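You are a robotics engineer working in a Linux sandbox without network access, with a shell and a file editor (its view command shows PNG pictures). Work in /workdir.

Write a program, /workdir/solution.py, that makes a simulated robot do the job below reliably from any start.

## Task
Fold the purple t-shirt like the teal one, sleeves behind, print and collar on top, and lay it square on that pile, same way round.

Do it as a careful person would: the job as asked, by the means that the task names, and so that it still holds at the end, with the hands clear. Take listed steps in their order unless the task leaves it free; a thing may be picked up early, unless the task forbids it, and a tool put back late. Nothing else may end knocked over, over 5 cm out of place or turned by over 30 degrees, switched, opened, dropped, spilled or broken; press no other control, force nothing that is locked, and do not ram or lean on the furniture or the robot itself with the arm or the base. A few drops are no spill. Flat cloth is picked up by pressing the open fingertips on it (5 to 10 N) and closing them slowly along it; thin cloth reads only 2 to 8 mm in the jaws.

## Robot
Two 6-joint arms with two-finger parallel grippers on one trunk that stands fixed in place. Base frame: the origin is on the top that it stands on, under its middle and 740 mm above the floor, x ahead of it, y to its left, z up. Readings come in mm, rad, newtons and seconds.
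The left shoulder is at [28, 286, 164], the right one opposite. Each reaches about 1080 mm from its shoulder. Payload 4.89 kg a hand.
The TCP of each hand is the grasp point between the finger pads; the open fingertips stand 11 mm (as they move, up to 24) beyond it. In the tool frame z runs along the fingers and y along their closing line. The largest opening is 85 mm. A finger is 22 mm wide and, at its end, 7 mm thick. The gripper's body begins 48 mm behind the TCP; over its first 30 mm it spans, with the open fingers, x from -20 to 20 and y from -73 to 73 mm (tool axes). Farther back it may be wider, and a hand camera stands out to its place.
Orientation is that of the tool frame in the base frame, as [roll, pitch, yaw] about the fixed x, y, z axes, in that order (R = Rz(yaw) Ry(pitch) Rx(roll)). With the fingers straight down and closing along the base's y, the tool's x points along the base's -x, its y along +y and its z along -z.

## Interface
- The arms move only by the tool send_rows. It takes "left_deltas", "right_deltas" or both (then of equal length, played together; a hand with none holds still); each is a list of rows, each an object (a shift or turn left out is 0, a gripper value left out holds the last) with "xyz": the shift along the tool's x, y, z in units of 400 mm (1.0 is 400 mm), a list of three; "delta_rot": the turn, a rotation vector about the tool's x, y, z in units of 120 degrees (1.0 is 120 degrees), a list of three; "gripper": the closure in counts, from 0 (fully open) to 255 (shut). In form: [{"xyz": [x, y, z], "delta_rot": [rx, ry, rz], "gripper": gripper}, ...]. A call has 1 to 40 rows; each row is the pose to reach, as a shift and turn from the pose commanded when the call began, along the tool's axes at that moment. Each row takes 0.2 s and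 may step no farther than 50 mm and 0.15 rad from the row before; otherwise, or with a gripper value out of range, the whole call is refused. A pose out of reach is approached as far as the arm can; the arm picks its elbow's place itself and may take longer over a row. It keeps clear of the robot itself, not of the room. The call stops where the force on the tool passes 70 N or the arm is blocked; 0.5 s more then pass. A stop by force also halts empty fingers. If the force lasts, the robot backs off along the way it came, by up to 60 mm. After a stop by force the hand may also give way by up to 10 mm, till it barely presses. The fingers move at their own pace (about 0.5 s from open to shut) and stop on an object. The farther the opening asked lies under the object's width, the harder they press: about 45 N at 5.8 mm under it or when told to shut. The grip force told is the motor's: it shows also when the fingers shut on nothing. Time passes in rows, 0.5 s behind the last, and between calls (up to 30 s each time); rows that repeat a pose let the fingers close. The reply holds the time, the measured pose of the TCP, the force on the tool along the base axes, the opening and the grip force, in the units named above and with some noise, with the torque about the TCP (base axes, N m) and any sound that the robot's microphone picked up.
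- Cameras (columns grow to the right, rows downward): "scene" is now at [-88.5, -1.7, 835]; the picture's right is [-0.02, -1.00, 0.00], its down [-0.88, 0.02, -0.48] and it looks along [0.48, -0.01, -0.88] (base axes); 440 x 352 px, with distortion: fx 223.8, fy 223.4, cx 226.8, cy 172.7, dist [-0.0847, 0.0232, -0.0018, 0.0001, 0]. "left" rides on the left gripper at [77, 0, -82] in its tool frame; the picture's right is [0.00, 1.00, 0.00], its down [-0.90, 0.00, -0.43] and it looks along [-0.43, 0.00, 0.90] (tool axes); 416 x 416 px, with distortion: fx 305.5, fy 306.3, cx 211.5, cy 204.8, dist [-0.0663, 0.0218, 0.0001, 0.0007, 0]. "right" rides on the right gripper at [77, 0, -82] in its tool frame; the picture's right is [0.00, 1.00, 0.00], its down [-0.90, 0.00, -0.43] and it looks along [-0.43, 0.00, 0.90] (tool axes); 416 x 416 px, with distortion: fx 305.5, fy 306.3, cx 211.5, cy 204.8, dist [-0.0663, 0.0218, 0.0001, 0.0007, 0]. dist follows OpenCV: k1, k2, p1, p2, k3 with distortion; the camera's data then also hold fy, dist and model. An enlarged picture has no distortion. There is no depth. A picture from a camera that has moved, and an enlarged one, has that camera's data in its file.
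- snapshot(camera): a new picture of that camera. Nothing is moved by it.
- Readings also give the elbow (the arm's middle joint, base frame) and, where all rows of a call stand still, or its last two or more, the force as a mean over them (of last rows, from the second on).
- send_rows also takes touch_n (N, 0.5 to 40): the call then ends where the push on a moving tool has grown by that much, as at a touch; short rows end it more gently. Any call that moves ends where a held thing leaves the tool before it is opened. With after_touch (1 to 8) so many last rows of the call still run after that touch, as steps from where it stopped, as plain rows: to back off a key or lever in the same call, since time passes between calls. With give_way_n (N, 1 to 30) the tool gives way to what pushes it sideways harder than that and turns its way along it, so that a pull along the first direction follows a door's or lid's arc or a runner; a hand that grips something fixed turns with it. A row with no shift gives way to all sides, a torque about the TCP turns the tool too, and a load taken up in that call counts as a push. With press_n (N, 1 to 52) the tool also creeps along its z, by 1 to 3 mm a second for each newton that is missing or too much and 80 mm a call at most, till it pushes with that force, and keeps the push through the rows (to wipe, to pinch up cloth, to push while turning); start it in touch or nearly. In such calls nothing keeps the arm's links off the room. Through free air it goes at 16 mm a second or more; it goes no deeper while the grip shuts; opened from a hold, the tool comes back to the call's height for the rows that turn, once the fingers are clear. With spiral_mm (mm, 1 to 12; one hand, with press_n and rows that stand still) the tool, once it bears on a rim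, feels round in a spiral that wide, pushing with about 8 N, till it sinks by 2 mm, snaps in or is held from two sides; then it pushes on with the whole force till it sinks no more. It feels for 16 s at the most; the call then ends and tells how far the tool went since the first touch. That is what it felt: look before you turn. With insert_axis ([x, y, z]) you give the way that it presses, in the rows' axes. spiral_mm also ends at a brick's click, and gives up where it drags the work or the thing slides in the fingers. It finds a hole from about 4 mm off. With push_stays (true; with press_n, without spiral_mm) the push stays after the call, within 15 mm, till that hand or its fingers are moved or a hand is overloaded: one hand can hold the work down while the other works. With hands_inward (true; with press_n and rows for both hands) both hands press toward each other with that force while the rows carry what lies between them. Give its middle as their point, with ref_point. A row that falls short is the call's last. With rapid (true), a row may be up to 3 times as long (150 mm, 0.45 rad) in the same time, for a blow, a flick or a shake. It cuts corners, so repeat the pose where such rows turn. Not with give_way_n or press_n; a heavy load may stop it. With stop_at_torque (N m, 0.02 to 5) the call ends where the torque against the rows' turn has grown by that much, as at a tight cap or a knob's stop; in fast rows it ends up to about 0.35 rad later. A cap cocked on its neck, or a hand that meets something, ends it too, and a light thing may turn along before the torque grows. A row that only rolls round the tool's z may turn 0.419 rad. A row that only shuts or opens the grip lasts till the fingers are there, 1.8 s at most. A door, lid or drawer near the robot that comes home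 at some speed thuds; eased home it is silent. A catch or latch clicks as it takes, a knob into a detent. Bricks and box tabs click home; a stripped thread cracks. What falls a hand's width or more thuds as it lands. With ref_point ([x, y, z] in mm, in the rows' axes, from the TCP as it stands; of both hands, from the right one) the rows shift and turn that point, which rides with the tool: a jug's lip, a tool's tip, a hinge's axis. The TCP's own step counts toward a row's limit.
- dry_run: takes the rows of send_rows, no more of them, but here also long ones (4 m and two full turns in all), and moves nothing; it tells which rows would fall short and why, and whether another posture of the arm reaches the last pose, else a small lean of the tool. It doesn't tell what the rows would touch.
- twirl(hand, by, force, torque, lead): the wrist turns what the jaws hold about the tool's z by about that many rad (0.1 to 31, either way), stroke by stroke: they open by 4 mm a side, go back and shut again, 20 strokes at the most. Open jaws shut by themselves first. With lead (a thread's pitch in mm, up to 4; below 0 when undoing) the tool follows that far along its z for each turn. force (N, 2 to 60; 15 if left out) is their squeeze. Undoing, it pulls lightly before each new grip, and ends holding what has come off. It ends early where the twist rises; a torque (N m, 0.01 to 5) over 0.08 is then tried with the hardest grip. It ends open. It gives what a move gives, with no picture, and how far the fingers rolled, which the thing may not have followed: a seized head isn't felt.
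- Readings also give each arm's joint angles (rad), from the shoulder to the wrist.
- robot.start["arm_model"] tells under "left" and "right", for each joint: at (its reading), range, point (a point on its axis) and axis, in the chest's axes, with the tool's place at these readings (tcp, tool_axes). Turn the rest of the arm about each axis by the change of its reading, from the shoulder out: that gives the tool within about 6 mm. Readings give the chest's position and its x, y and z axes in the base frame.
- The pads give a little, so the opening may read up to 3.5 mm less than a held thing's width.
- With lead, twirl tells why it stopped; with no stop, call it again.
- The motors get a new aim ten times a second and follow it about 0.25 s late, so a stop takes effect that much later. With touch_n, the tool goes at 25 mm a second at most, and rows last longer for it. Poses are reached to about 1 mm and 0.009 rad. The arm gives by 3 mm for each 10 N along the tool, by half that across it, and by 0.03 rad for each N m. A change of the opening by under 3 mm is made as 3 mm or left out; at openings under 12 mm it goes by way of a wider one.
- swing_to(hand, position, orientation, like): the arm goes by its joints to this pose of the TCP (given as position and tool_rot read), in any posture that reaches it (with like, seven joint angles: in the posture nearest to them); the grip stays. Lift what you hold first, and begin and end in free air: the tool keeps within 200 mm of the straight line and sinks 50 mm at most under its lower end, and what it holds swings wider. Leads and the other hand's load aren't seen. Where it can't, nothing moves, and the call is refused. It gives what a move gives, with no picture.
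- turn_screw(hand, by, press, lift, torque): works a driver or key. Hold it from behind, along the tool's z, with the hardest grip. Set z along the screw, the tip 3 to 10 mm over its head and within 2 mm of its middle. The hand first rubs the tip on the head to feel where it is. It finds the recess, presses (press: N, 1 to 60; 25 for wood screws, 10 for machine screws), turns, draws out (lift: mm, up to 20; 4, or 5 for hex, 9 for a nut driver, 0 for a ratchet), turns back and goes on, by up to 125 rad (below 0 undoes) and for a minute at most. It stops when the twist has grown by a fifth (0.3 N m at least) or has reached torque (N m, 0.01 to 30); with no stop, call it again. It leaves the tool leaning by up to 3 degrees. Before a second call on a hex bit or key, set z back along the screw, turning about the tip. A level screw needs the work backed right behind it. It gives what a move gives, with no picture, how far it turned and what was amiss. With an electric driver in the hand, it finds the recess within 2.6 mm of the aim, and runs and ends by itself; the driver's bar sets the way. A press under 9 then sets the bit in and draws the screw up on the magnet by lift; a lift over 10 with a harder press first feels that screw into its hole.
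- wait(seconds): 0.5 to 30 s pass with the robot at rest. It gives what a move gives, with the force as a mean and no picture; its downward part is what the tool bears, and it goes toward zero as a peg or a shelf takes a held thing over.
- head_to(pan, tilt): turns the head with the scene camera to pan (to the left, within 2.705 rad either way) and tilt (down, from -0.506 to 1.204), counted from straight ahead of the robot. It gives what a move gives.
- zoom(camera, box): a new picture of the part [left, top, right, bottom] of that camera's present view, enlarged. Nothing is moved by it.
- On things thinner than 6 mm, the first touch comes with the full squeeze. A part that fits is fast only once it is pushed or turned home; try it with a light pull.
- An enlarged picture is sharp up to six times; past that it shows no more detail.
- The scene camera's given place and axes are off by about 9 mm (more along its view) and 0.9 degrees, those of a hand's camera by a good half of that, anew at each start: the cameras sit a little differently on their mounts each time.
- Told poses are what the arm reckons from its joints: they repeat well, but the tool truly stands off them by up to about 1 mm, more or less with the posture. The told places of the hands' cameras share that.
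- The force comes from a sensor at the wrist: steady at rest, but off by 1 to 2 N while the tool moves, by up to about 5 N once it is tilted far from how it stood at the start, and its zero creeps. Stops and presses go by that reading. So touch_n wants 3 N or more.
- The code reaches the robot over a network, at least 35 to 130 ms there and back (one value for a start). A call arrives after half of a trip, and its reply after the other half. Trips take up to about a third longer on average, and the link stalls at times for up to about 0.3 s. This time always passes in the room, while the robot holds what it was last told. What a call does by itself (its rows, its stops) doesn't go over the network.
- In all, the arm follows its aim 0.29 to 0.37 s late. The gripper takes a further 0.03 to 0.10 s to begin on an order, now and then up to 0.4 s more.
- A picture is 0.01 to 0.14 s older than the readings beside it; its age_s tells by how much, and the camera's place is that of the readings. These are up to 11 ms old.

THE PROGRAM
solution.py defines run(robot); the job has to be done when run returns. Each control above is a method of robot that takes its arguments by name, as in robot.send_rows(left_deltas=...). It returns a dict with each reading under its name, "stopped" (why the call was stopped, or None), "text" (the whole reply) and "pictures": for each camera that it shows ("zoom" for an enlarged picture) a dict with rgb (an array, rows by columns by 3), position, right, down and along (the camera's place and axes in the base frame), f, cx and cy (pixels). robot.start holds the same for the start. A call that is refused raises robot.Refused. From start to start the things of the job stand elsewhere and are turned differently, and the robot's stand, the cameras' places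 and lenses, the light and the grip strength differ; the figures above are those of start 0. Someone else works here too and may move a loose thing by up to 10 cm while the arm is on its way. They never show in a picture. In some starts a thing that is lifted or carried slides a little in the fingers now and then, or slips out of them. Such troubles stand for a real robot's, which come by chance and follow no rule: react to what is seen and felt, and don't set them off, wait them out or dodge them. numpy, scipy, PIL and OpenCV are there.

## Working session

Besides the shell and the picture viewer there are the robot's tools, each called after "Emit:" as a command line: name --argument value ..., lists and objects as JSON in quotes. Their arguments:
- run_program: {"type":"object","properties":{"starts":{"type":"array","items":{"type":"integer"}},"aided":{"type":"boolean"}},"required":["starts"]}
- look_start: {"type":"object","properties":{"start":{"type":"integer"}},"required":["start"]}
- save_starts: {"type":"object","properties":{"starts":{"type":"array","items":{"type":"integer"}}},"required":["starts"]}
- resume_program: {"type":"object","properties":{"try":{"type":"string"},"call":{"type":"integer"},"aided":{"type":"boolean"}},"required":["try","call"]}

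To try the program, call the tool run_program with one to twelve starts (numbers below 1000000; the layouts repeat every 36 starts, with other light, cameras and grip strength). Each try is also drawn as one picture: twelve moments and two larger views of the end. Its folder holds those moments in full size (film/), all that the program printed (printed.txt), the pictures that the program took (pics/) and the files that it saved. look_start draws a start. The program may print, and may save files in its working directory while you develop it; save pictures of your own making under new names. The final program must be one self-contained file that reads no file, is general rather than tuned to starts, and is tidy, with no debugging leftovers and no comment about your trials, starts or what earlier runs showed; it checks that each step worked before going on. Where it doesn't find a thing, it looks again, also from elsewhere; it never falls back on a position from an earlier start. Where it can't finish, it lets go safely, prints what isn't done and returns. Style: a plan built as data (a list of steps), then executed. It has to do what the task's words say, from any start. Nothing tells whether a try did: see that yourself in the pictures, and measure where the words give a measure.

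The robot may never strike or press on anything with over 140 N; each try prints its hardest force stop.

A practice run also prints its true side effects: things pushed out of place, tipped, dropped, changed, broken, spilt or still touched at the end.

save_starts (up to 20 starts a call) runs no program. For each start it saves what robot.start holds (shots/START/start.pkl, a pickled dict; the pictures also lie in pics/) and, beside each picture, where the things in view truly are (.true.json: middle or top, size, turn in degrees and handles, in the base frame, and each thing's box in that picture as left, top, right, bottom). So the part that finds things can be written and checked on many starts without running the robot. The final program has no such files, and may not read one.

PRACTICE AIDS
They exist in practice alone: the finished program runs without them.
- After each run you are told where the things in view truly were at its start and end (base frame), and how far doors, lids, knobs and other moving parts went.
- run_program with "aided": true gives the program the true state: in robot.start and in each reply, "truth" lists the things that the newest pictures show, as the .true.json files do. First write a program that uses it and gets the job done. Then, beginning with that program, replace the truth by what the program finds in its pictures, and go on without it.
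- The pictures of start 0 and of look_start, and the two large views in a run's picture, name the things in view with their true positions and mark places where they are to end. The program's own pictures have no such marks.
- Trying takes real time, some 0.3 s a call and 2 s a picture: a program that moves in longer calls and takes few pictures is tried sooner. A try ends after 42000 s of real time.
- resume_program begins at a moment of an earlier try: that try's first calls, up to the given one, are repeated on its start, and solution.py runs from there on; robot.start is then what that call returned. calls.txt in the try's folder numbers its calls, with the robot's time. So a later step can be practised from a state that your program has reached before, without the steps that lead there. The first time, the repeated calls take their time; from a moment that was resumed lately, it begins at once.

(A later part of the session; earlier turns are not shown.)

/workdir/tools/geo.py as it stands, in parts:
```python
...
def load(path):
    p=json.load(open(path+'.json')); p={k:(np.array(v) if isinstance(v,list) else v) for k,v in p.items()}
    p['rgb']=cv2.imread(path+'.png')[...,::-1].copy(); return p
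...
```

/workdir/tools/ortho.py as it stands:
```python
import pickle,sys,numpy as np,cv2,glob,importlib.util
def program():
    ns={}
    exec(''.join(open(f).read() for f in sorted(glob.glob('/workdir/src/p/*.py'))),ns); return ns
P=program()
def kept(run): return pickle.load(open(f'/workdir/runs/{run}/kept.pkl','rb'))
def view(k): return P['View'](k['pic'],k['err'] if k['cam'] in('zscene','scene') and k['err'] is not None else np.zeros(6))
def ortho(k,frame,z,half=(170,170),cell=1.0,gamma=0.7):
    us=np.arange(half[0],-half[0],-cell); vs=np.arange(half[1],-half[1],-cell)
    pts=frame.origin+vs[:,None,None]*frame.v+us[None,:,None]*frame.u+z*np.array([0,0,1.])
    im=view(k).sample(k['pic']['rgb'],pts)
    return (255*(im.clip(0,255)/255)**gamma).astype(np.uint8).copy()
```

```bash
cd /workdir; cat tools/packs.py; python3 tools/packs.py 025 2,7,12,13,15,21,35,16,33,6 4; for s in 2 7 12 13 15 29 21 35 16 33 28 6; do echo == $s; grep -E '^!!|COLLAR|WAYS|^site' runs/025_start$s/log.txt | cut -c1-200; done
```

```text
import sys; sys.path.insert(0,'/workdir/tools')
from ortho import *
# packs.py RUN starts: packet before stacking (mirrored, as if turned over) above the result
A=[];B=[]; c=0.95
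for n in sys.argv[2].split(','):
    K=kept(f'{sys.argv[1]}_start{n}')
    L=[k for k in K if k['tag']=='check_packet']
    if not L: continue
    k=L[-1]; v=view(k); o=P['Outline'](v,v.colour('purple'),12,'s')
    ang=float([l for l in open(f'/workdir/runs/{sys.argv[1]}_start{n}/log.txt') if l.startswith('site')][-1].split()[-1])
    f,w,d=o.box(ang); u,vv=f.local(o.rim)
    e=(abs(u)<65)&(vv<0); sl,off=np.polyfit(u[e],vv[e],1)
    st=np.arange(-85,75,10.); lo,hi=P['rim_span'](o,f,st); ms,mo=np.polyfit(st,(lo+hi)/2,1)
    im=ortho(k,f,12,half=(125,140),cell=c)[:,::-1].copy(); h,ww=im.shape[:2]
    cv2.rectangle(im,(int(ww/2-94.5/c),int(h/2-114.5/c)),(int(ww/2+94.5/c),int(h/2+114.5/c)),(255,255,0),1)
    cv2.putText(im,f"{n} {w:.0f}x{d:.0f} skew {np.degrees(np.arctan(sl)+np.arctan(ms)):.1f}",(3,16),0,0.5,(255,255,0),1); A.append(im)
    k=K[-1]; T=[t for kk in K for name,t in kk['things'].items() if 'teal' in name]
    F=P['Frame'](np.array(T[-1]['centre']),np.radians(T[-1]['yaw']+90)) if T else P['find_pile'](view([k for k in K if k['tag']=='survey'][-1])).frame
    im=ortho(k,F,58,half=(125,140),cell=c)
    cv2.rectangle(im,(int(ww/2-94.5/c),int(h/2-114.5/c)),(int(ww/2+94.5/c),int(h/2+114.5/c)),(255,255,0),1)
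    t=k['truth']
    if t:
        C=np.array([F.local(np.array(q)) for q in t['corners']])
        for u,v in list(C)+[F.local(np.array(t['neck']))]: cv2.circle(im,(int(ww/2-u/c),int(h/2-v/c)),3,(0,255,0),-1)
        print(n,'u',C[:,0].min().round(),C[:,0].max().round(),'v',C[:,1].min().round(),'neck',np.round(F.local(np.array(t['neck']))),'top',t['top_z'],'hem',[np.round(F.local(np.array(q))).astype(int).tolist() for q in t['own_corners'][:2]])
    B.append(im)
m=int(sys.argv[3]) if len(sys.argv)>3 else 6
A+=[A[0]*0]*(-len(A)%m); B+=[B[0]*0]*(-len(B)%m)
cv2.imwrite('/workdir/view/b.png',np.vstack([np.hstack(X[i:i+m]) for i in range(0,len(A),m) for X in (A,B)])[...,::-1])
2 u -92.0 98.0 v -110.0 neck [-10. 101.] top 89.0 hem [[63, 68], [-46, 64]]
7 u -96.0 100.0 v -112.0 neck [ -8. 108.] top 83.0 hem [[83, 75], [-51, 38]]
12 u -85.0 111.0 v -110.0 neck [-14. 111.] top 84.0 hem [[93, 78], [-45, 55]]
13 u -80.0 85.0 v -108.0 neck [ -3. 122.] top 82.0 hem [[87, 49], [-46, 38]]
15 u -81.0 101.0 v -107.0 neck [ -5. 123.] top 88.0 hem [[40, 60], [-40, 12]]
21 u -89.0 95.0 v -113.0 neck [-32. 110.] top 91.0 hem [[71, 68], [-54, 48]]
35 u -86.0 84.0 v -112.0 neck [-22. 119.] top 88.0 hem [[60, 39], [-75, 31]]
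16 u -95.0 83.0 v -110.0 neck [ -7. 109.] top 82.0 hem [[38, 48], [-50, 47]]
33 u -90.0 95.0 v -106.0 neck [-13. 122.] top 80.0 hem [[80, 73], [-41, 29]]
6 u -103.0 103.0 v -114.0 neck [-17. 106.] top 81.0 hem [[36, 53], [-76, 76]]
== 2
site 448.0 [124. 215.   0.] -2.81 [ 88. -56.   0.] -0.14
WAYS [('r', None, [-0.9, 0.4], [0.0, 0.0], np.float64(-0.1))]
WAYS [('l', 0.0, [-0.0, 1.0], [0.0, 0.0], np.float64(-0.6)), ('r', 0.0, [0.0, -1.0], [0.0, 0.0], np.float64(-0.4))]
site 448.0 [124. 215.   0.] -2.82 [ 88. -56.   0.] -0.14
WAYS [('l', (0.5, 15), [-1.0, 0.1], [0.0, 0.0], np.float64(-0.2)), ('r', (0.5, 15), [-1.0, 0.1], [0.0, 0.0], np.float64(-0.4))]
WAYS [('l', (0.5, 15), [-1.0, 0.1], [0.0, 0.0], np.float64(-0.4)), ('r', (0.5, 15), [1.0, -0.1], [0.0, 0.0], np.float64(1.4))]
WAYS [('l', (0.5, 10), [0.1, 1.0], [0.0, 0.0], np.float64(-0.8)), ('r', (0.5, 10), [-0.1, -1.0], [0.0, 0.0], np.float64(-0.8))]
COLLAR 342 346 x 433.0 edge 448.0
WAYS [('l', (66, 0.9, 0.6, 0.6), [0.1, 1.0], [0.0, 0.0], np.float64(1.4)), ('r', (66, 0.9, 0.9, 0.6), [-0.1, -1.0], [0.0, 0.0], np.float64(0.7))]
== 7
site 448.0 [201. 119.   0.] 3.04 [ 120. -136.    0.] 0.0
WAYS [('r', None, [-1.0, -0.0], [0.0, 0.0], np.float64(-0.4))]
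WAYS [('l', 0.4, [-0.1, 1.0], [0.0, 0.0], np.float64(-0.4)), ('r', 0.0, [0.1, -1.0], [0.0, 0.0], np.float64(-0.4))]
site 448.0 [201. 119.   0.] 3.04 [ 120. -136.    0.] 0.0
WAYS [('l', (0.25, 15), [-1.0, 0.0], [0.0, 0.0], np.float64(0.4)), ('r', (0.5, 15), [-1.0, 0.0], [0.0, 0.0], np.float64(-0.5))]
WAYS [('l', (0.5, 15), [-1.0, -0.0], [-0.26, -0.01], np.float64(0.7)), ('r', (0.5, 45), [-0.9, -0.0], [-0.5, -0.02], np.float64(3.6))]
WAYS [('l', (0.5, 10), [-0.0, 1.0], [0.0, 0.0], np.float64(-0.8)), ('r', (0.5, 20), [0.0, -1.0], [0.01, -0.13], np.float64(0.2))]
COLLAR 326 329 x 431.0 edge 448.0
WAYS [('l', (66, 0, 0.6, 0.6), [-0.1, 1.0], [0.0, 0.0], np.float64(-0.8)), ('r', (66, 0, 0.6, 0.6), [0.1, -1.0], [0.0, 0.0], np.float64(-0.5))]
== 12
site 446.0 [206. 216.   0.] 2.84 [ 88. -56.   0.] -0.14
WAYS [('r', None, [-1.0, 0.1], [0.0, 0.0], np.float64(-0.4))]
WAYS [('l', 0.0, [-0.1, 1.0], [0.0, 0.0], np.float64(-0.7)), ('r', 0.0, [0.1, -1.0], [0.0, 0.0], np.float64(-0.4))]
site 446.0 [206. 216.   0.] 2.84 [ 88. -56.   0.] -0.14
WAYS [('l', (0.5, 15), [1.0, -0.1], [0.0, 0.0], np.float64(0.2)), ('r', (0.5, 15), [-1.0, 0.1], [0.0, 0.0], np.float64(-0.4))]
WAYS [('l', (0.5, 15), [-1.0, 0.1], [0.0, 0.0], np.float64(-0.4)), ('r', (0.5, 15), [1.0, -0.1], [0.0, 0.0], np.float64(0.4))]
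WAYS [('l', (0.5, 20), [0.1, 1.0], [0.0, 0.0], np.float64(-0.4)), ('r', (0.5, 10), [-0.1, -1.0], [0.0, 0.0], np.float64(-0.8))]
COLLAR 359 361 x 429.0 edge 446.0
WAYS [('l', (66, 0.45, 0.9, 0.6), [0.1, 1.0], [0.0, 0.0], np.float64(0.3)), ('r', (66, 0, 0.6, 0.6), [-0.1, -1.0], [0.02, 0.13], np.float64(-0.2))]
== 13
site 450.0 [200. 217.   0.] -3.06 [ 88. -56.   0.] -0.14
WAYS [('r', None, [-1.0, -0.1], [0.0, 0.0], np.float64(-0.4))]
WAYS [('l', 0.0, [-0.1, 1.0], [0.0, 0.0], np.float64(-0.6)), ('r', 0.0, [0.1, -1.0], [0.0, 0.0], np.float64(-0.4))]
site 450.0 [200. 217.   0.] -3.05 [ 88. -56.   0.] -0.14
WAYS [('l', (0.5, 15), [-1.0, 0.1], [0.0, 0.0], np.float64(-0.3)), ('r', (0.5, 15), [-1.0, 0.1], [0.0, 0.0], np.float64(-0.4))]
WAYS [('l', (0.5, 15), [-1.0, 0.1], [0.0, 0.0], np.float64(-0.4)), ('r', (0.5, 15), [1.0, -0.1], [0.0, 0.0], np.float64(0.8))]
WAYS [('l', (0.5, 10), [0.1, 1.0], [0.0, 0.0], np.float64(-0.8)), ('r', (0.5, 10), [-0.1, -1.0], [0.0, 0.0], np.float64(-0.8))]
COLLAR 346 357 x 442.0 edge 450.0
WAYS [('l', (66, 0.9, 0.6, 0.6), [0.0, 1.0], [0.0, 0.0], np.float64(1.0)), ('r', (66, 0.45, 0.9, 0.6), [-0.0, -1.0], [0.0, 0.0], np.float64(0.1))]
== 15
site 400.0 [211. 233.   0.] 3.12 [ 88. -56.   0.] -0.14
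WAYS [('r', None, [-1.0, 0.2], [0.0, 0.0], np.float64(-0.2))]
WAYS [('l', 0.0, [-0.1, 1.0], [0.0, 0.0], np.float64(-0.7)), ('r', 0.0, [0.1, -1.0], [0.0, 0.0], np.float64(-0.4))]
site 400.0 [211. 232.   0.] 3.11 [ 88. -56.   0.] -0.14
WAYS [('l', (0.5, 15), [-1.0, 0.1], [0.0, 0.0], np.float64(-0.3)), ('r', (0.5, 15), [-1.0, 0.1], [0.0, 0.0], np.float64(-0.3))]
WAYS [('l', (0.5, 15), [-1.0, 0.2], [0.0, 0.0], np.float64(-0.4)), ('r', (0.5, 15), [1.0, -0.2], [0.0, 0.0], np.float64(0.3))]
WAYS [('l', (0.5, 10), [0.2, 1.0], [0.0, 0.0], np.float64(-0.8)), ('r', (0.5, 10), [-0.2, -1.0], [0.0, 0.0], np.float64(-0.8))]
COLLAR 296 302 x 387.0 edge 400.0
WAYS [('l', (66, 0.9, 0.6, 0.6), [0.1, 1.0], [0.0, 0.0], np.float64(1.2)), ('r', (66, 0.45, 0.9, 0.6), [-0.1, -1.0], [0.0, 0.0], np.float64(0.0))]
== 29
site 400.0 [241. 246.   0.] -3.09 [ 88. -48.   0.] -0.14
WAYS [('r', None, [-1.0, 0.1], [0.0, 0.0], np.float64(-0.2))]
WAYS [('l', 0.0, [-0.1, 1.0], [0.0, 0.0], np.float64(-0.7)), ('r', 0.0, [0.1, -1.0], [0.0, 0.0], np.float64(-0.4))]
site 400.0 [241. 246.   0.] -3.09 [ 88. -48.   0.] -0.14
WAYS [('l', (0.5, 15), [-1.0, 0.1], [0.0, 0.0], np.float64(-0.2)), ('r', (0.5, 15), [-1.0, 0.1], [0.0, 0.0], np.float64(-0.3))]
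WAYS [('l', (0.5, 15), [-1.0, 0.1], [0.0, 0.0], np.float64(-0.4)), ('r', (0.5, 15), [1.0, -0.1], [0.0, 0.0], np.float64(-0.0))]
WAYS [('l', (0.5, 10), [0.1, 1.0], [0.0, 0.0], np.float64(-0.8)), ('r', (0.5, 10), [-0.1, -1.0], [0.0, 0.0], np.float64(-0.8))]
COLLAR 297 291 x 375.0 edge 400.0
!! check_packet Trouble('the shirt is not folded to the size of the pile')
WAYS [('l', None, [-1.0, 0.0], [0.0, 0.0], np.float64(-0.3))]
!! check_hem Trouble('the hem does not lie flat')
WAYS [('r', None, [0.4, -0.9], [0.0, 0.0], np.float64(-0.5))]
!! check_hem Trouble('the hem does not lie flat')
== 21
site 652.0 [ 246. -229.    0.] -0.28 [600.  88.   0.] 2.93
WAYS [('l', None, [1.0, 0.2], [0.0, 0.0], np.float64(-0.1))]
WAYS [('l', 0.0, [-0.1, 1.0], [0.0, 0.0], np.float64(-0.6)), ('r', 0.0, [0.1, -1.0], [0.0, 0.0], np.float64(-0.6))]
site 652.0 [ 246. -230.    0.] -0.27 [600.  88.   0.] 2.93
WAYS [('l', (0.5, 15), [-1.0, 0.2], [0.0, 0.0], np.float64(-0.8)), ('r', (0.5, 15), [-1.0, 0.2], [0.0, 0.0], np.float64(-0.4))]
WAYS [('l', (0.5, 15), [-1.0, 0.2], [0.0, 0.0], np.float64(-0.7)), ('r', (0.25, 15), [-1.0, 0.2], [0.0, 0.0], np.float64(0.2))]
WAYS [('l', (0.0, 10), [0.2, 1.0], [0.0, 0.0], np.float64(0.8)), ('r', (0.5, 10), [-0.2, -1.0], [0.0, 0.0], np.float64(-0.6))]
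WAYS [('l', (66, 0, 0.3, 0.3), [0.3, 1.0], [0.0, 0.0], np.float64(0.2)), ('r', (66, 0, 0.0, 0.0), [-0.3, -1.0], [-0.03, -0.12], np.float64(1.8))]
== 35
site 498.0 [232. 206.   0.] 2.88 [ 88. -48.   0.] -0.28
WAYS [('r', None, [-0.9, 0.4], [0.0, 0.0], np.float64(-0.1))]
WAYS [('l', 0.4, [-0.1, 1.0], [0.0, 0.0], np.float64(-0.4)), ('r', 0.0, [0.1, -1.0], [0.0, 0.0], np.float64(-0.3))]
site 498.0 [233. 205.   0.] 2.88 [ 88. -48.   0.] -0.28
WAYS [('l', (0.5, 15), [-1.0, 0.3], [0.0, 0.0], np.float64(-0.4)), ('r', (0.5, 15), [-1.0, 0.3], [0.0, 0.0], np.float64(-0.3))]
WAYS [('l', (0.5, 15), [-0.9, 0.3], [-0.25, 0.07], np.float64(0.6)), ('r', (0.5, 15), [-1.0, 0.3], [0.0, 0.0], np.float64(0.2))]
WAYS [('l', (0.5, 10), [0.3, 1.0], [0.0, 0.0], np.float64(-0.7)), ('r', (0.5, 10), [-0.3, -1.0], [0.0, 0.0], np.float64(-0.8))]
COLLAR 414 420 x 484.0 edge 498.0
WAYS [('l', (66, 0, 0.9, 0.6), [0.4, 0.9], [0.05, 0.12], np.float64(0.5)), ('r', (66, 0, 0.6, 0.6), [-0.4, -0.9], [0.0, 0.0], np.float64(-0.8))]
== 16
site 500.0 [302. 351.   0.] -2.68 [ 96. -32.   0.] 0.0
WAYS [('r', None, [0.8, -0.5], [0.0, 0.0], np.float64(-0.1))]
WAYS [('l', 0.0, [-0.1, 1.0], [0.0, 0.0], np.float64(-0.6)), ('r', 0.0, [0.1, -1.0], [0.0, 0.0], np.float64(-0.4))]
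site 500.0 [302. 352.   0.] -2.66 [ 96. -32.   0.] 0.0
WAYS [('l', (0.5, 15), [-1.0, -0.0], [0.0, 0.0], np.float64(-0.1)), ('r', (0.5, 15), [-1.0, -0.0], [0.0, 0.0], np.float64(-0.4))]
WAYS [('l', (0.5, 15), [-1.0, -0.0], [0.0, 0.0], np.float64(-0.4)), ('r', (0.5, 15), [1.0, 0.0], [0.0, 0.0], np.float64(0.2))]
WAYS [('l', (0.5, 10), [-0.0, 1.0], [0.0, 0.0], np.float64(-0.8)), ('r', (0.5, 10), [0.0, -1.0], [0.0, 0.0], np.float64(-0.8))]
COLLAR 398 407 x 489.0 edge 500.0
WAYS [('l', (66, 0.45, 1.2, 0.6), [-0.0, 1.0], [0.0, 0.0], np.float64(0.9)), ('r', (66, 0, 0.0, 0.0), [0.0, -1.0], [0.0, 0.0], np.float64(0.4))]
== 33
site 498.0 [322. 418.   0.] 3.14 [ 96. -32.   0.] 0.0
WAYS [('r', None, [-0.9, 0.3], [0.0, 0.0], np.float64(-0.1))]
WAYS [('l', 0.0, [-0.1, 1.0], [0.0, 0.0], np.float64(-0.6)), ('r', 0.0, [0.1, -1.0], [0.0, 0.0], np.float64(-0.4))]
site 498.0 [321. 418.   0.] 3.14 [ 96. -32.   0.] 0.0
WAYS [('l', (0.5, 15), [1.0, 0.0], [0.0, 0.0], np.float64(0.1)), ('r', (0.5, 15), [-1.0, -0.0], [0.0, 0.0], np.float64(-0.4))]
WAYS [('l', (0.5, 15), [-1.0, -0.0], [0.0, 0.0], np.float64(-0.4)), ('r', (0.5, 15), [1.0, 0.0], [0.0, 0.0], np.float64(0.1))]
WAYS [('l', (0.5, 10), [-0.0, 1.0], [0.0, 0.0], np.float64(-0.8)), ('r', (0.5, 10), [0.0, -1.0], [0.0, 0.0], np.float64(-0.8))]
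COLLAR 402 396 x 472.0 edge 498.0
WAYS [('l', (66, 0, 0.6, 0.6), [-0.0, 1.0], [0.0, 0.0], np.float64(-0.7)), ('r', (66, 0, 0.3, 0.3), [0.0, -1.0], [-0.0, 0.13], np.float64(0.4))]
== 28
site 496.0 [257. 281.   0.] 2.87 [ 88. -48.   0.] -0.14
WAYS [('r', None, [-0.9, 0.5], [0.0, 0.0], np.float64(-0.1))]
WAYS [('l', 0.0, [-0.0, 1.0], [0.0, 0.0], np.float64(-0.6)), ('r', 0.0, [0.0, -1.0], [0.0, 0.0], np.float64(-0.3))]
site 496.0 [257. 281.   0.] 2.88 [ 88. -48.   0.] -0.14
WAYS [('l', (0.5, 15), [-1.0, 0.1], [0.0, 0.0], np.float64(-0.2)), ('r', (0.5, 15), [-1.0, 0.1], [0.0, 0.0], np.float64(-0.4))]
WAYS [('l', (0.5, 15), [-1.0, 0.1], [0.0, 0.0], np.float64(-0.4)), ('r', (0.5, 15), [1.0, -0.1], [0.0, 0.0], np.float64(0.4))]
WAYS [('l', (0.5, 10), [0.1, 1.0], [0.0, 0.0], np.float64(-0.8)), ('r', (0.5, 10), [-0.1, -1.0], [0.0, 0.0], np.float64(-0.8))]
COLLAR 402 398 x 472.0 edge 496.0
WAYS [('l', (66, 0, 0.9, 0.6), [0.1, 1.0], [0.0, 0.0], np.float64(-0.6)), ('r', (66, 0, 0.6, 0.6), [-0.1, -1.0], [0.0, 0.0], np.float64(-0.7))]
!! stack Trouble('a move fell short (out of reach)')
!! check_packet Trouble('the shirt is not folded to the size of the pile')
WAYS [('l', None, [-1.0, 0.0], [0.0, 0.0], np.float64(-0.4))]
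!! check_hem Trouble('the hem does not lie flat')
== 6
site 500.0 [218. 179.   0.] 2.8 [ 88. -56.   0.] -0.28
WAYS [('r', None, [-0.9, 0.5], [0.0, 0.0], np.float64(-0.2))]
WAYS [('l', 0.4, [-0.1, 1.0], [0.0, 0.0], np.float64(-0.4)), ('r', 0.0, [0.1, -1.0], [0.0, 0.0], np.float64(-0.3))]
site 500.0 [218. 178.   0.] 2.8 [ 88. -56.   0.] -0.28
WAYS [('l', (0.5, 15), [-1.0, 0.3], [0.0, 0.0], np.float64(-0.4)), ('r', (0.5, 15), [-1.0, 0.3], [0.0, 0.0], np.float64(-0.3))]
WAYS [('l', (0.5, 15), [-0.9, 0.3], [-0.36, 0.13], np.float64(1.0)), ('r', (0.5, 15), [0.9, -0.3], [0.0, 0.0], np.float64(-0.3))]
WAYS [('l', (0.5, 10), [0.3, 0.9], [0.0, 0.0], np.float64(-0.7)), ('r', (0.5, 10), [-0.3, -0.9], [0.0, 0.0], np.float64(-0.8))]
COLLAR 416 403 x 469.0 edge 500.0
WAYS [('l', (66, 0, 0.9, 0.6), [0.3, 1.0], [0.03, 0.13], np.float64(0.0)), ('r', (66, 0, 0.6, 0.6), [-0.3, -1.0], [0.0, 0.0], np.float64(-0.7))]
```

View /workdir/view/b.png

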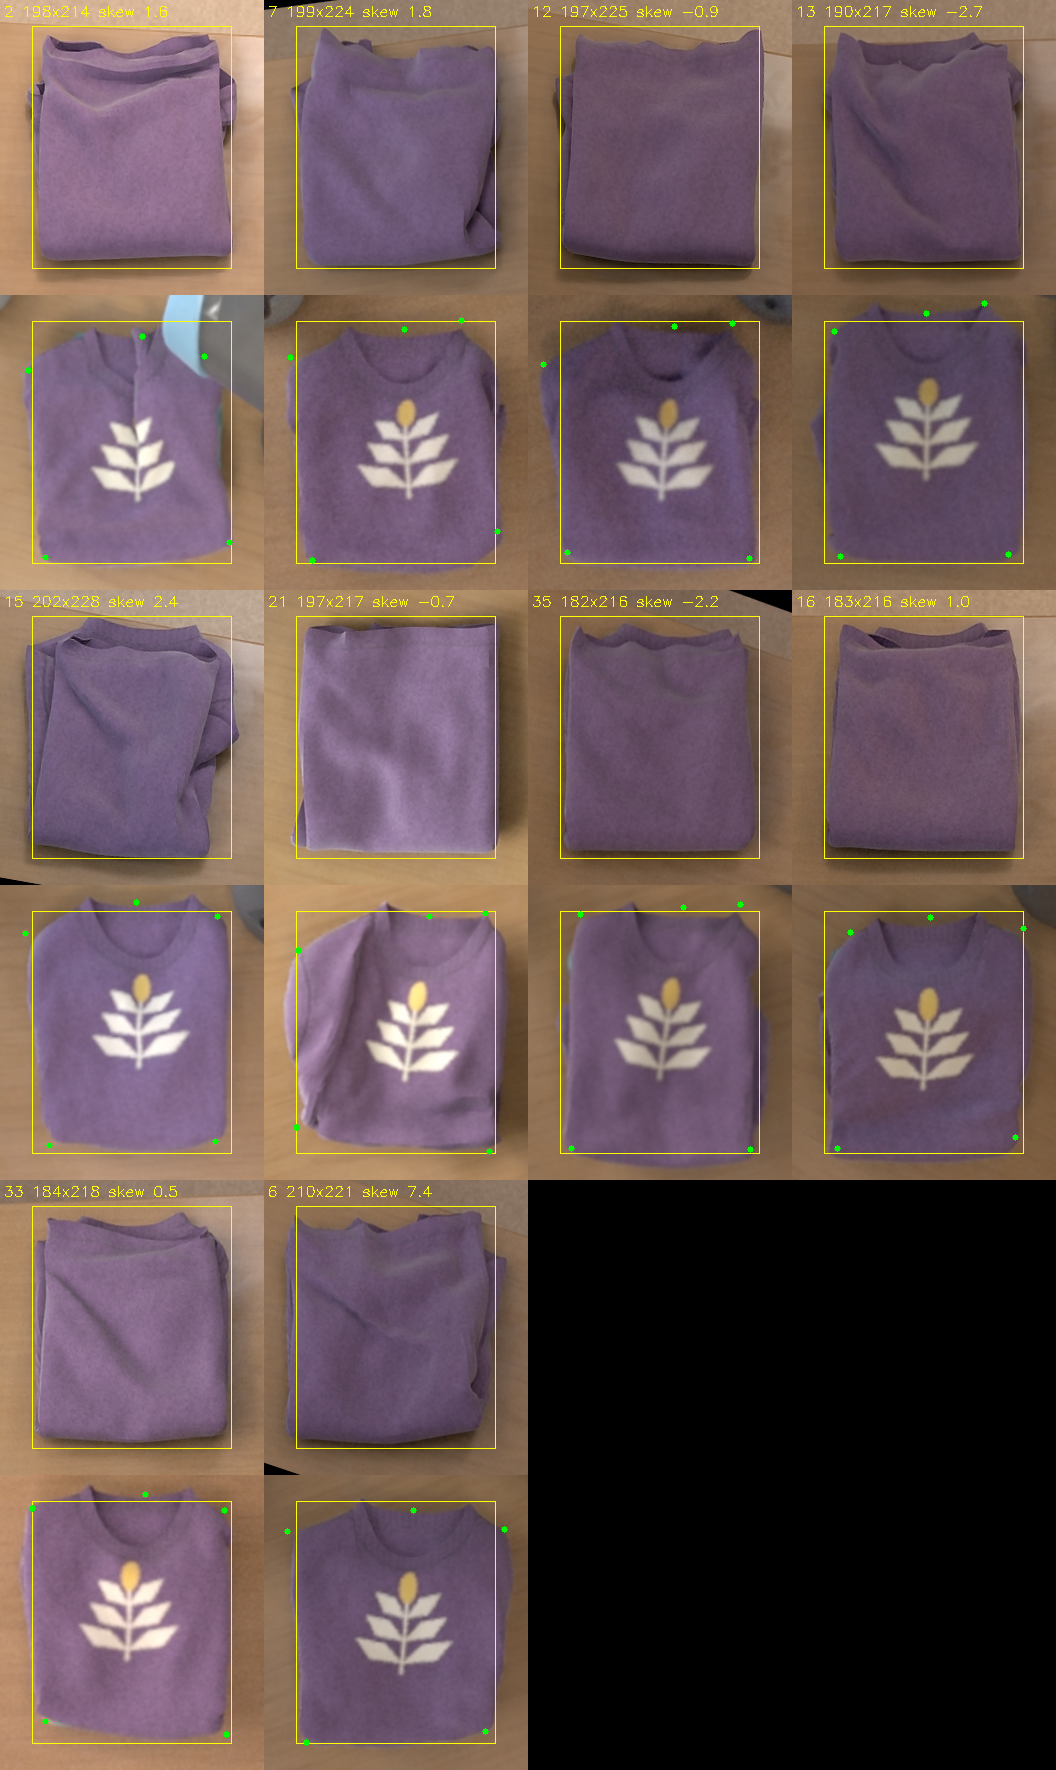

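```bash
cd /workdir; grep -n -A14 'check_packet\|^stack' runs/025_start28/log.txt | grep -v dry | cut -c1-330 | head -40; python3 tools/kept.py 025_start29 check_spread,check_left,check_strip,fold_hem,check_packet 4 400; cat tools/kept.py tools/seq.py
```

```text
57:check_packet send_rows 8  t 150.8 real 2095  l[560, 168, 379] w23.6 r[560, -171, 380] w24.5
58:stack send_rows 10  t 155.1 real 2100  l[274, 1, 76] w46.5 r[257, -129, 79] w46.5
59:stack send_rows 3  t 158.4 real 2136  l[275, 2, 34] w46.5 r[256, -128, 36] w46.5
60:stack send_rows 6 P t 166.1 real 2330  l[276, 1, 33] w6.5 r[257, -129, 34] w6.8
61-WAYS [('l', (66, 0, 0.9, 0.6), [0.1, 1.0], [0.0, 0.0], np.float64(-0.6)), ('r', (66, 0, 0.6, 0.6), [-0.1, -1.0], [0.0, 0.0], np.float64(-0.7))]
62:stack send_rows 9  t 168.7 real 2380  l[373, -11, 342] w6.5 r[354, -142, 342] w5.9
63:stack send_rows 15  t 172.7 real 2458  l[159, 378, 330] w5.3 r[114, 254, 331] w4.3
64:stack send_rows 16  t 173.8 real 2489  l[173, 374, 276] w5.3 r[127, 250, 290] w4.3
65-!! stack Trouble('a move fell short (out of reach)')
66:stack send_rows 10  t 177.5 real 2583  l[369, -21, 277] w5.3 r[319, -146, 290] w4.3
67:stack send_rows 4  t 179.0 real 2624  l[369, -22, 102] w5.3 r[319, -147, 101] w4.3
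68:stack send_rows 4  t 181.6 real 2646  l[369, -22, 191] w40.3 r[320, -146, 190] w40.3
69:check_packet send_rows 10  t 184.3 real 2648  l[561, 171, 381] w40.3 r[561, -170, 380] w40.3
70:!! check_packet Trouble('the shirt is not folded to the size of the pile')
71-hang_up send_rows 9  t 187.6 real 2651  l[287, -29, 370] w85.2 r[480, -496, 301] w85.2
72-hang_up send_rows 4  t 189.2 real 2653  l[287, -129, 370] w85.2 r[480, -495, 301] w85.2
73-hang_up send_rows 7  t 191.6 real 2657  l[339, -184, 70] w45.3
74-hang_up send_rows 3  t 194.0 real 2682  l[340, -184, 31] w45.6
75-hang_up send_rows 6 P t 201.5 real 2774  l[340, -184, 32] w2.8
76-WAYS [('l', None, [-1.0, 0.0], [0.0, 0.0], np.float64(-0.4))]
77-hang_up send_rows 15  t 205.3 real 2802  l[369, 62, 617] w2.5
78-take_sleeves send_rows 22  t 210.4 real 2837  l[371, 60, 620] w2.5 r[377, -160, 313] w85.2
79-take_sleeves send_rows 5  t 212.2 real 2850  l[371, 60, 620] w2.5 r[472, -135, 313] w85.2
80-take_sleeves send_rows 5  t 214.2 real 2865  l[371, 60, 620] w2.5 r[546, -72, 312] w85.2
81-take_sleeves send_rows 16  t 218.3 real 2888  l[371, 60, 619] w2.5 r[377, -160, 313] w85.2
82-take_sleeves send_rows 5  t 220.1 real 2899  l[372, 60, 619] w2.5 r[472, -136, 312] w85.2
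83-take_sleeves send_rows 5  t 221.9 real 2909  l[371, 60, 619] w2.5 r[547, -72, 312] w85.2
84-take_sleeves send_rows 8  t 224.6 real 2921  r[345, 13, 220] w76.3
import sys,pickle,numpy as np,cv2
k=pickle.load(open(f'/workdir/runs/{sys.argv[1]}/kept.pkl','rb'))
tags=sys.argv[2].split(','); cols=int(sys.argv[3]) if len(sys.argv)>3 else 3; W=int(sys.argv[4]) if len(sys.argv)>4 else 520
ims=[]
for e in k:
    if e['tag'] in tags or tags==['all']:
        im=e['pic']['rgb'][...,::-1].copy(); s=min(W/im.shape[1],W*0.8/im.shape[0]); im=cv2.resize(im,None,fx=s,fy=s,interpolation=cv2.INTER_AREA)
        c=np.zeros((int(W*0.8),W,3),np.uint8); c[:im.shape[0],:im.shape[1]]=im[:c.shape[0],:W]; cv2.putText(c,f"{e['tag']} {e['cam']} t{e['t']}",(4,14),0,0.45,(0,255,255),1); ims.append(c)
while len(ims)%cols: ims.append(np.zeros_like(ims[0]))
cv2.imwrite('/workdir/view/b.png',np.vstack([np.hstack(ims[i:i+cols]) for i in range(0,len(ims),cols)]))
import sys,pickle,numpy as np,cv2
# seq.py RUN starts tmax cols W [tmin]: all hand pictures and the close scene pictures up to tmax
run,starts,tmax,cols,W=sys.argv[1],sys.argv[2].split(','),float(sys.argv[3]),int(sys.argv[4]),int(sys.argv[5]); tmin=float(sys.argv[6]) if len(sys.argv)>6 else 10
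only=sys.argv[7] if len(sys.argv)>7 else ''
ims=[]
for n in starts:
    K=pickle.load(open(f'/workdir/runs/{run}_start{n}/kept.pkl','rb'))
    for i,e in enumerate(K):
        if not tmin<=e['t']<=tmax or e['tag'] in('calibrate','survey'): continue
        if e['cam']=='zscene' and i+1<len(K) and K[i+1]['cam']=='zscene' and K[i+1]['tag']==e['tag'] and K[i+1]['t']==e['t']: continue
        if only=='s' and (e['cam']!='zscene' or e['tag'] in('fold_left','fold_right')): continue
        im=(255*(e['pic']['rgb'][...,::-1]/255.)**0.75).astype(np.uint8); s=min(W/im.shape[1],W*0.85/im.shape[0]); im=cv2.resize(im,None,fx=s,fy=s,interpolation=cv2.INTER_AREA)
        c=np.zeros((int(W*0.85),W,3),np.uint8); c[:im.shape[0],:im.shape[1]]=im[:c.shape[0],:W]; cv2.putText(c,f"{n} {e['tag']} {e['cam'][0]} t{e['t']:.0f}",(4,14),0,0.45,(0,255,255),1); ims.append(c)
    while len(ims)%cols: ims.append(np.zeros_like(ims[0]))
cv2.imwrite('/workdir/view/b.png',np.vstack([np.hstack(ims[i:i+cols]) for i in range(0,len(ims),cols)]))
```

View /workdir/view/b.png

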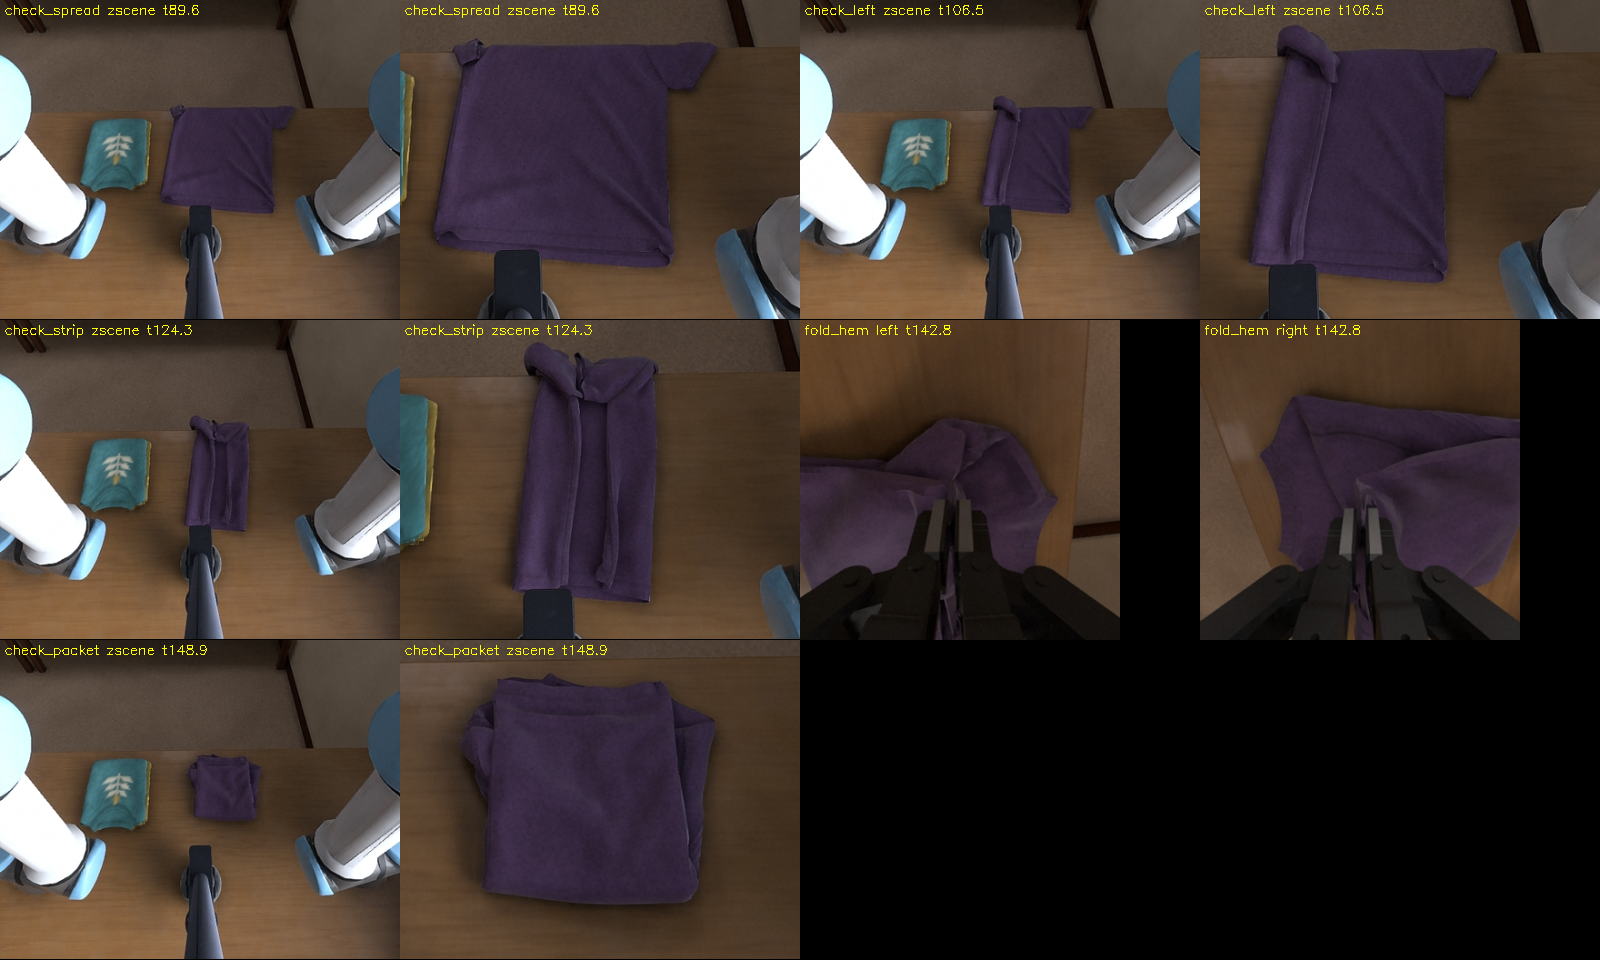

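```bash
cd /workdir; ls runs/025_start28 runs/025_start28/film; grep -n -E '17[0-4]\.' runs/025_start28/calls.txt | cut -c1-700; python3 - <<'E'
import pickle
K=pickle.load(open('/workdir/runs/025_start28/kept.pkl','rb'))
print([(k['tag'],k['cam'],k['t']) for k in K if 150<k['t']<185])
E
```

```text
runs/025_start28:
calls.txt
film
film.png
kept.pkl
log.txt
pics
printed.txt
solution.py

runs/025_start28/film:
00_0s.png
01_13s.png
02_31s.png
03_52s.png
04_70s.png
05_92s.png
06_105s.png
07_131s.png
08_158s.png
09_189s.png
10_225s.png
11_262s.png
101:101 172.7 s send_rows
102:102 173.8 s send_rows
[('check_packet', 'zscene', 150.8), ('check_packet', 'zscene', 150.8), ('stack', 'zscene', 168.7), ('stack', 'zscene', 168.7), ('check_packet', 'zscene', 184.3), ('check_packet', 'zscene', 184.3), ('hang_up', 'zscene', 184.3), ('hang_up', 'zscene', 184.3)]
```

View /workdir/runs/025_start28/film.png

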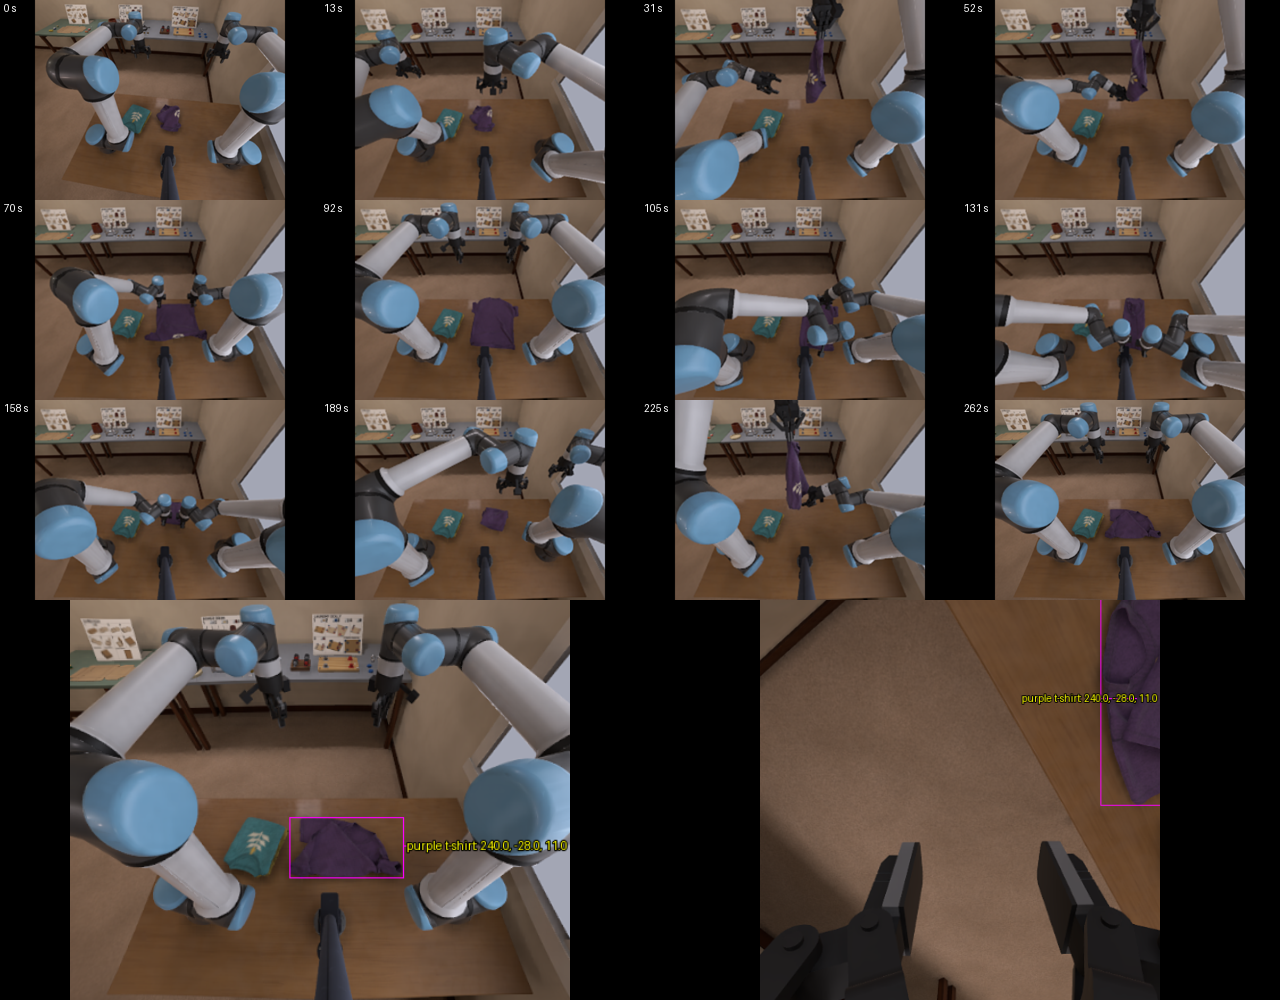

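```bash
cd /workdir; python3 tools/seq.py 025 29,28 400 8 240 148; grep -E 'hang_up|take_sl|lay_out|!!' runs/025_start29/log.txt | sed -n '22,200p' | cut -c1-130
```

```text
hang_up send_rows 14  t 169.4 real 2278  l[290, 57, 618] w3.2
take_sleeves send_rows 22  t 174.5 real 2333  l[291, 59, 620] w3.2 r[296, -159, 313] w85.0
take_sleeves send_rows 5  t 176.3 real 2354  l[291, 59, 620] w3.2 r[392, -135, 313] w85.0
take_sleeves send_rows 5  t 178.2 real 2375  l[291, 59, 620] w3.2 r[466, -70, 313] w85.0
take_sleeves send_rows 30  t 185.1 real 2454  l[291, 59, 620] w2.9 r[296, -160, 313] w85.0
take_sleeves send_rows 5  t 186.9 real 2477  l[291, 60, 620] w2.9 r[391, -134, 313] w85.0
take_sleeves send_rows 5  t 188.7 real 2503  l[291, 60, 620] w2.9 r[465, -71, 313] w85.0
take_sleeves send_rows 8  t 191.2 real 2535  r[319, 20, 273] w76.0
take_sleeves send_rows 3  t 192.6 real 2554  r[313, 115, 272] w76.0
take_sleeves send_rows 1  t 195.6 real 2603  r[313, 115, 271] w2.5
lay_out send_rows 16  t 199.5 real 2660  l[520, 103, 379] w2.9 r[518, -243, 380] w2.5
lay_out send_rows 17  t 203.7 real 2709  l[176, 124, 79] w3.2 r[174, -265, 78] w2.5
lay_out send_rows 4  t 205.6 real 2726  l[176, 124, 168] w50.4 r[175, -265, 169] w50.0
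!! check_hem Trouble('the hem does not lie flat')
hang_up send_rows 10  t 212.1 real 2740  l[482, 494, 299] w85.3 r[169, -55, 370] w85.3
hang_up send_rows 4  t 213.8 real 2742  l[482, 494, 299] w85.3 r[169, 45, 369] w85.3
hang_up send_rows 16  t 218.0 real 2746  r[277, 6, 68] w45.4
hang_up send_rows 3  t 220.4 real 2750  r[277, 6, 26] w45.4
hang_up send_rows 6 P t 227.8 real 2796  r[277, 7, 26] w4.0
hang_up send_rows 17  t 231.9 real 2823  r[290, -58, 618] w2.9
take_sleeves send_rows 22  t 237.0 real 2853  l[298, 159, 312] w85.3 r[290, -60, 620] w2.9
take_sleeves send_rows 5  t 238.9 real 2864  l[392, 134, 312] w85.3 r[290, -60, 620] w2.9
take_sleeves send_rows 5  t 240.8 real 2876  l[468, 70, 312] w85.3 r[290, -60, 620] w2.9
take_sleeves send_rows 16  t 244.9 real 2896  l[298, 158, 312] w85.3 r[290, -60, 620] w2.9
take_sleeves send_rows 5  t 246.7 real 2904  l[393, 133, 312] w85.3 r[290, -60, 620] w2.9
take_sleeves send_rows 5  t 248.6 real 2913  l[467, 70, 313] w85.3 r[290, -60, 620] w2.9
take_sleeves send_rows 6  t 250.7 real 2922  l[395, 32, 134] w76.3
take_sleeves send_rows 3  t 252.1 real 2930  l[338, -29, 146] w76.3
take_sleeves send_rows 1  t 254.0 real 2940  l[338, -29, 146] w3.6
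lay_out send_rows 13  t 257.4 real 2964  l[519, 164, 379] w3.6 r[518, -306, 381] w3.2
lay_out send_rows 17  t 261.5 real 2996  l[176, 124, 78] w3.6 r[174, -267, 80] w2.9
lay_out send_rows 4  t 263.2 real 3006  l[176, 124, 168] w50.4 r[175, -266, 170] w50.4
!! check_hem Trouble('the hem does not lie flat')
```

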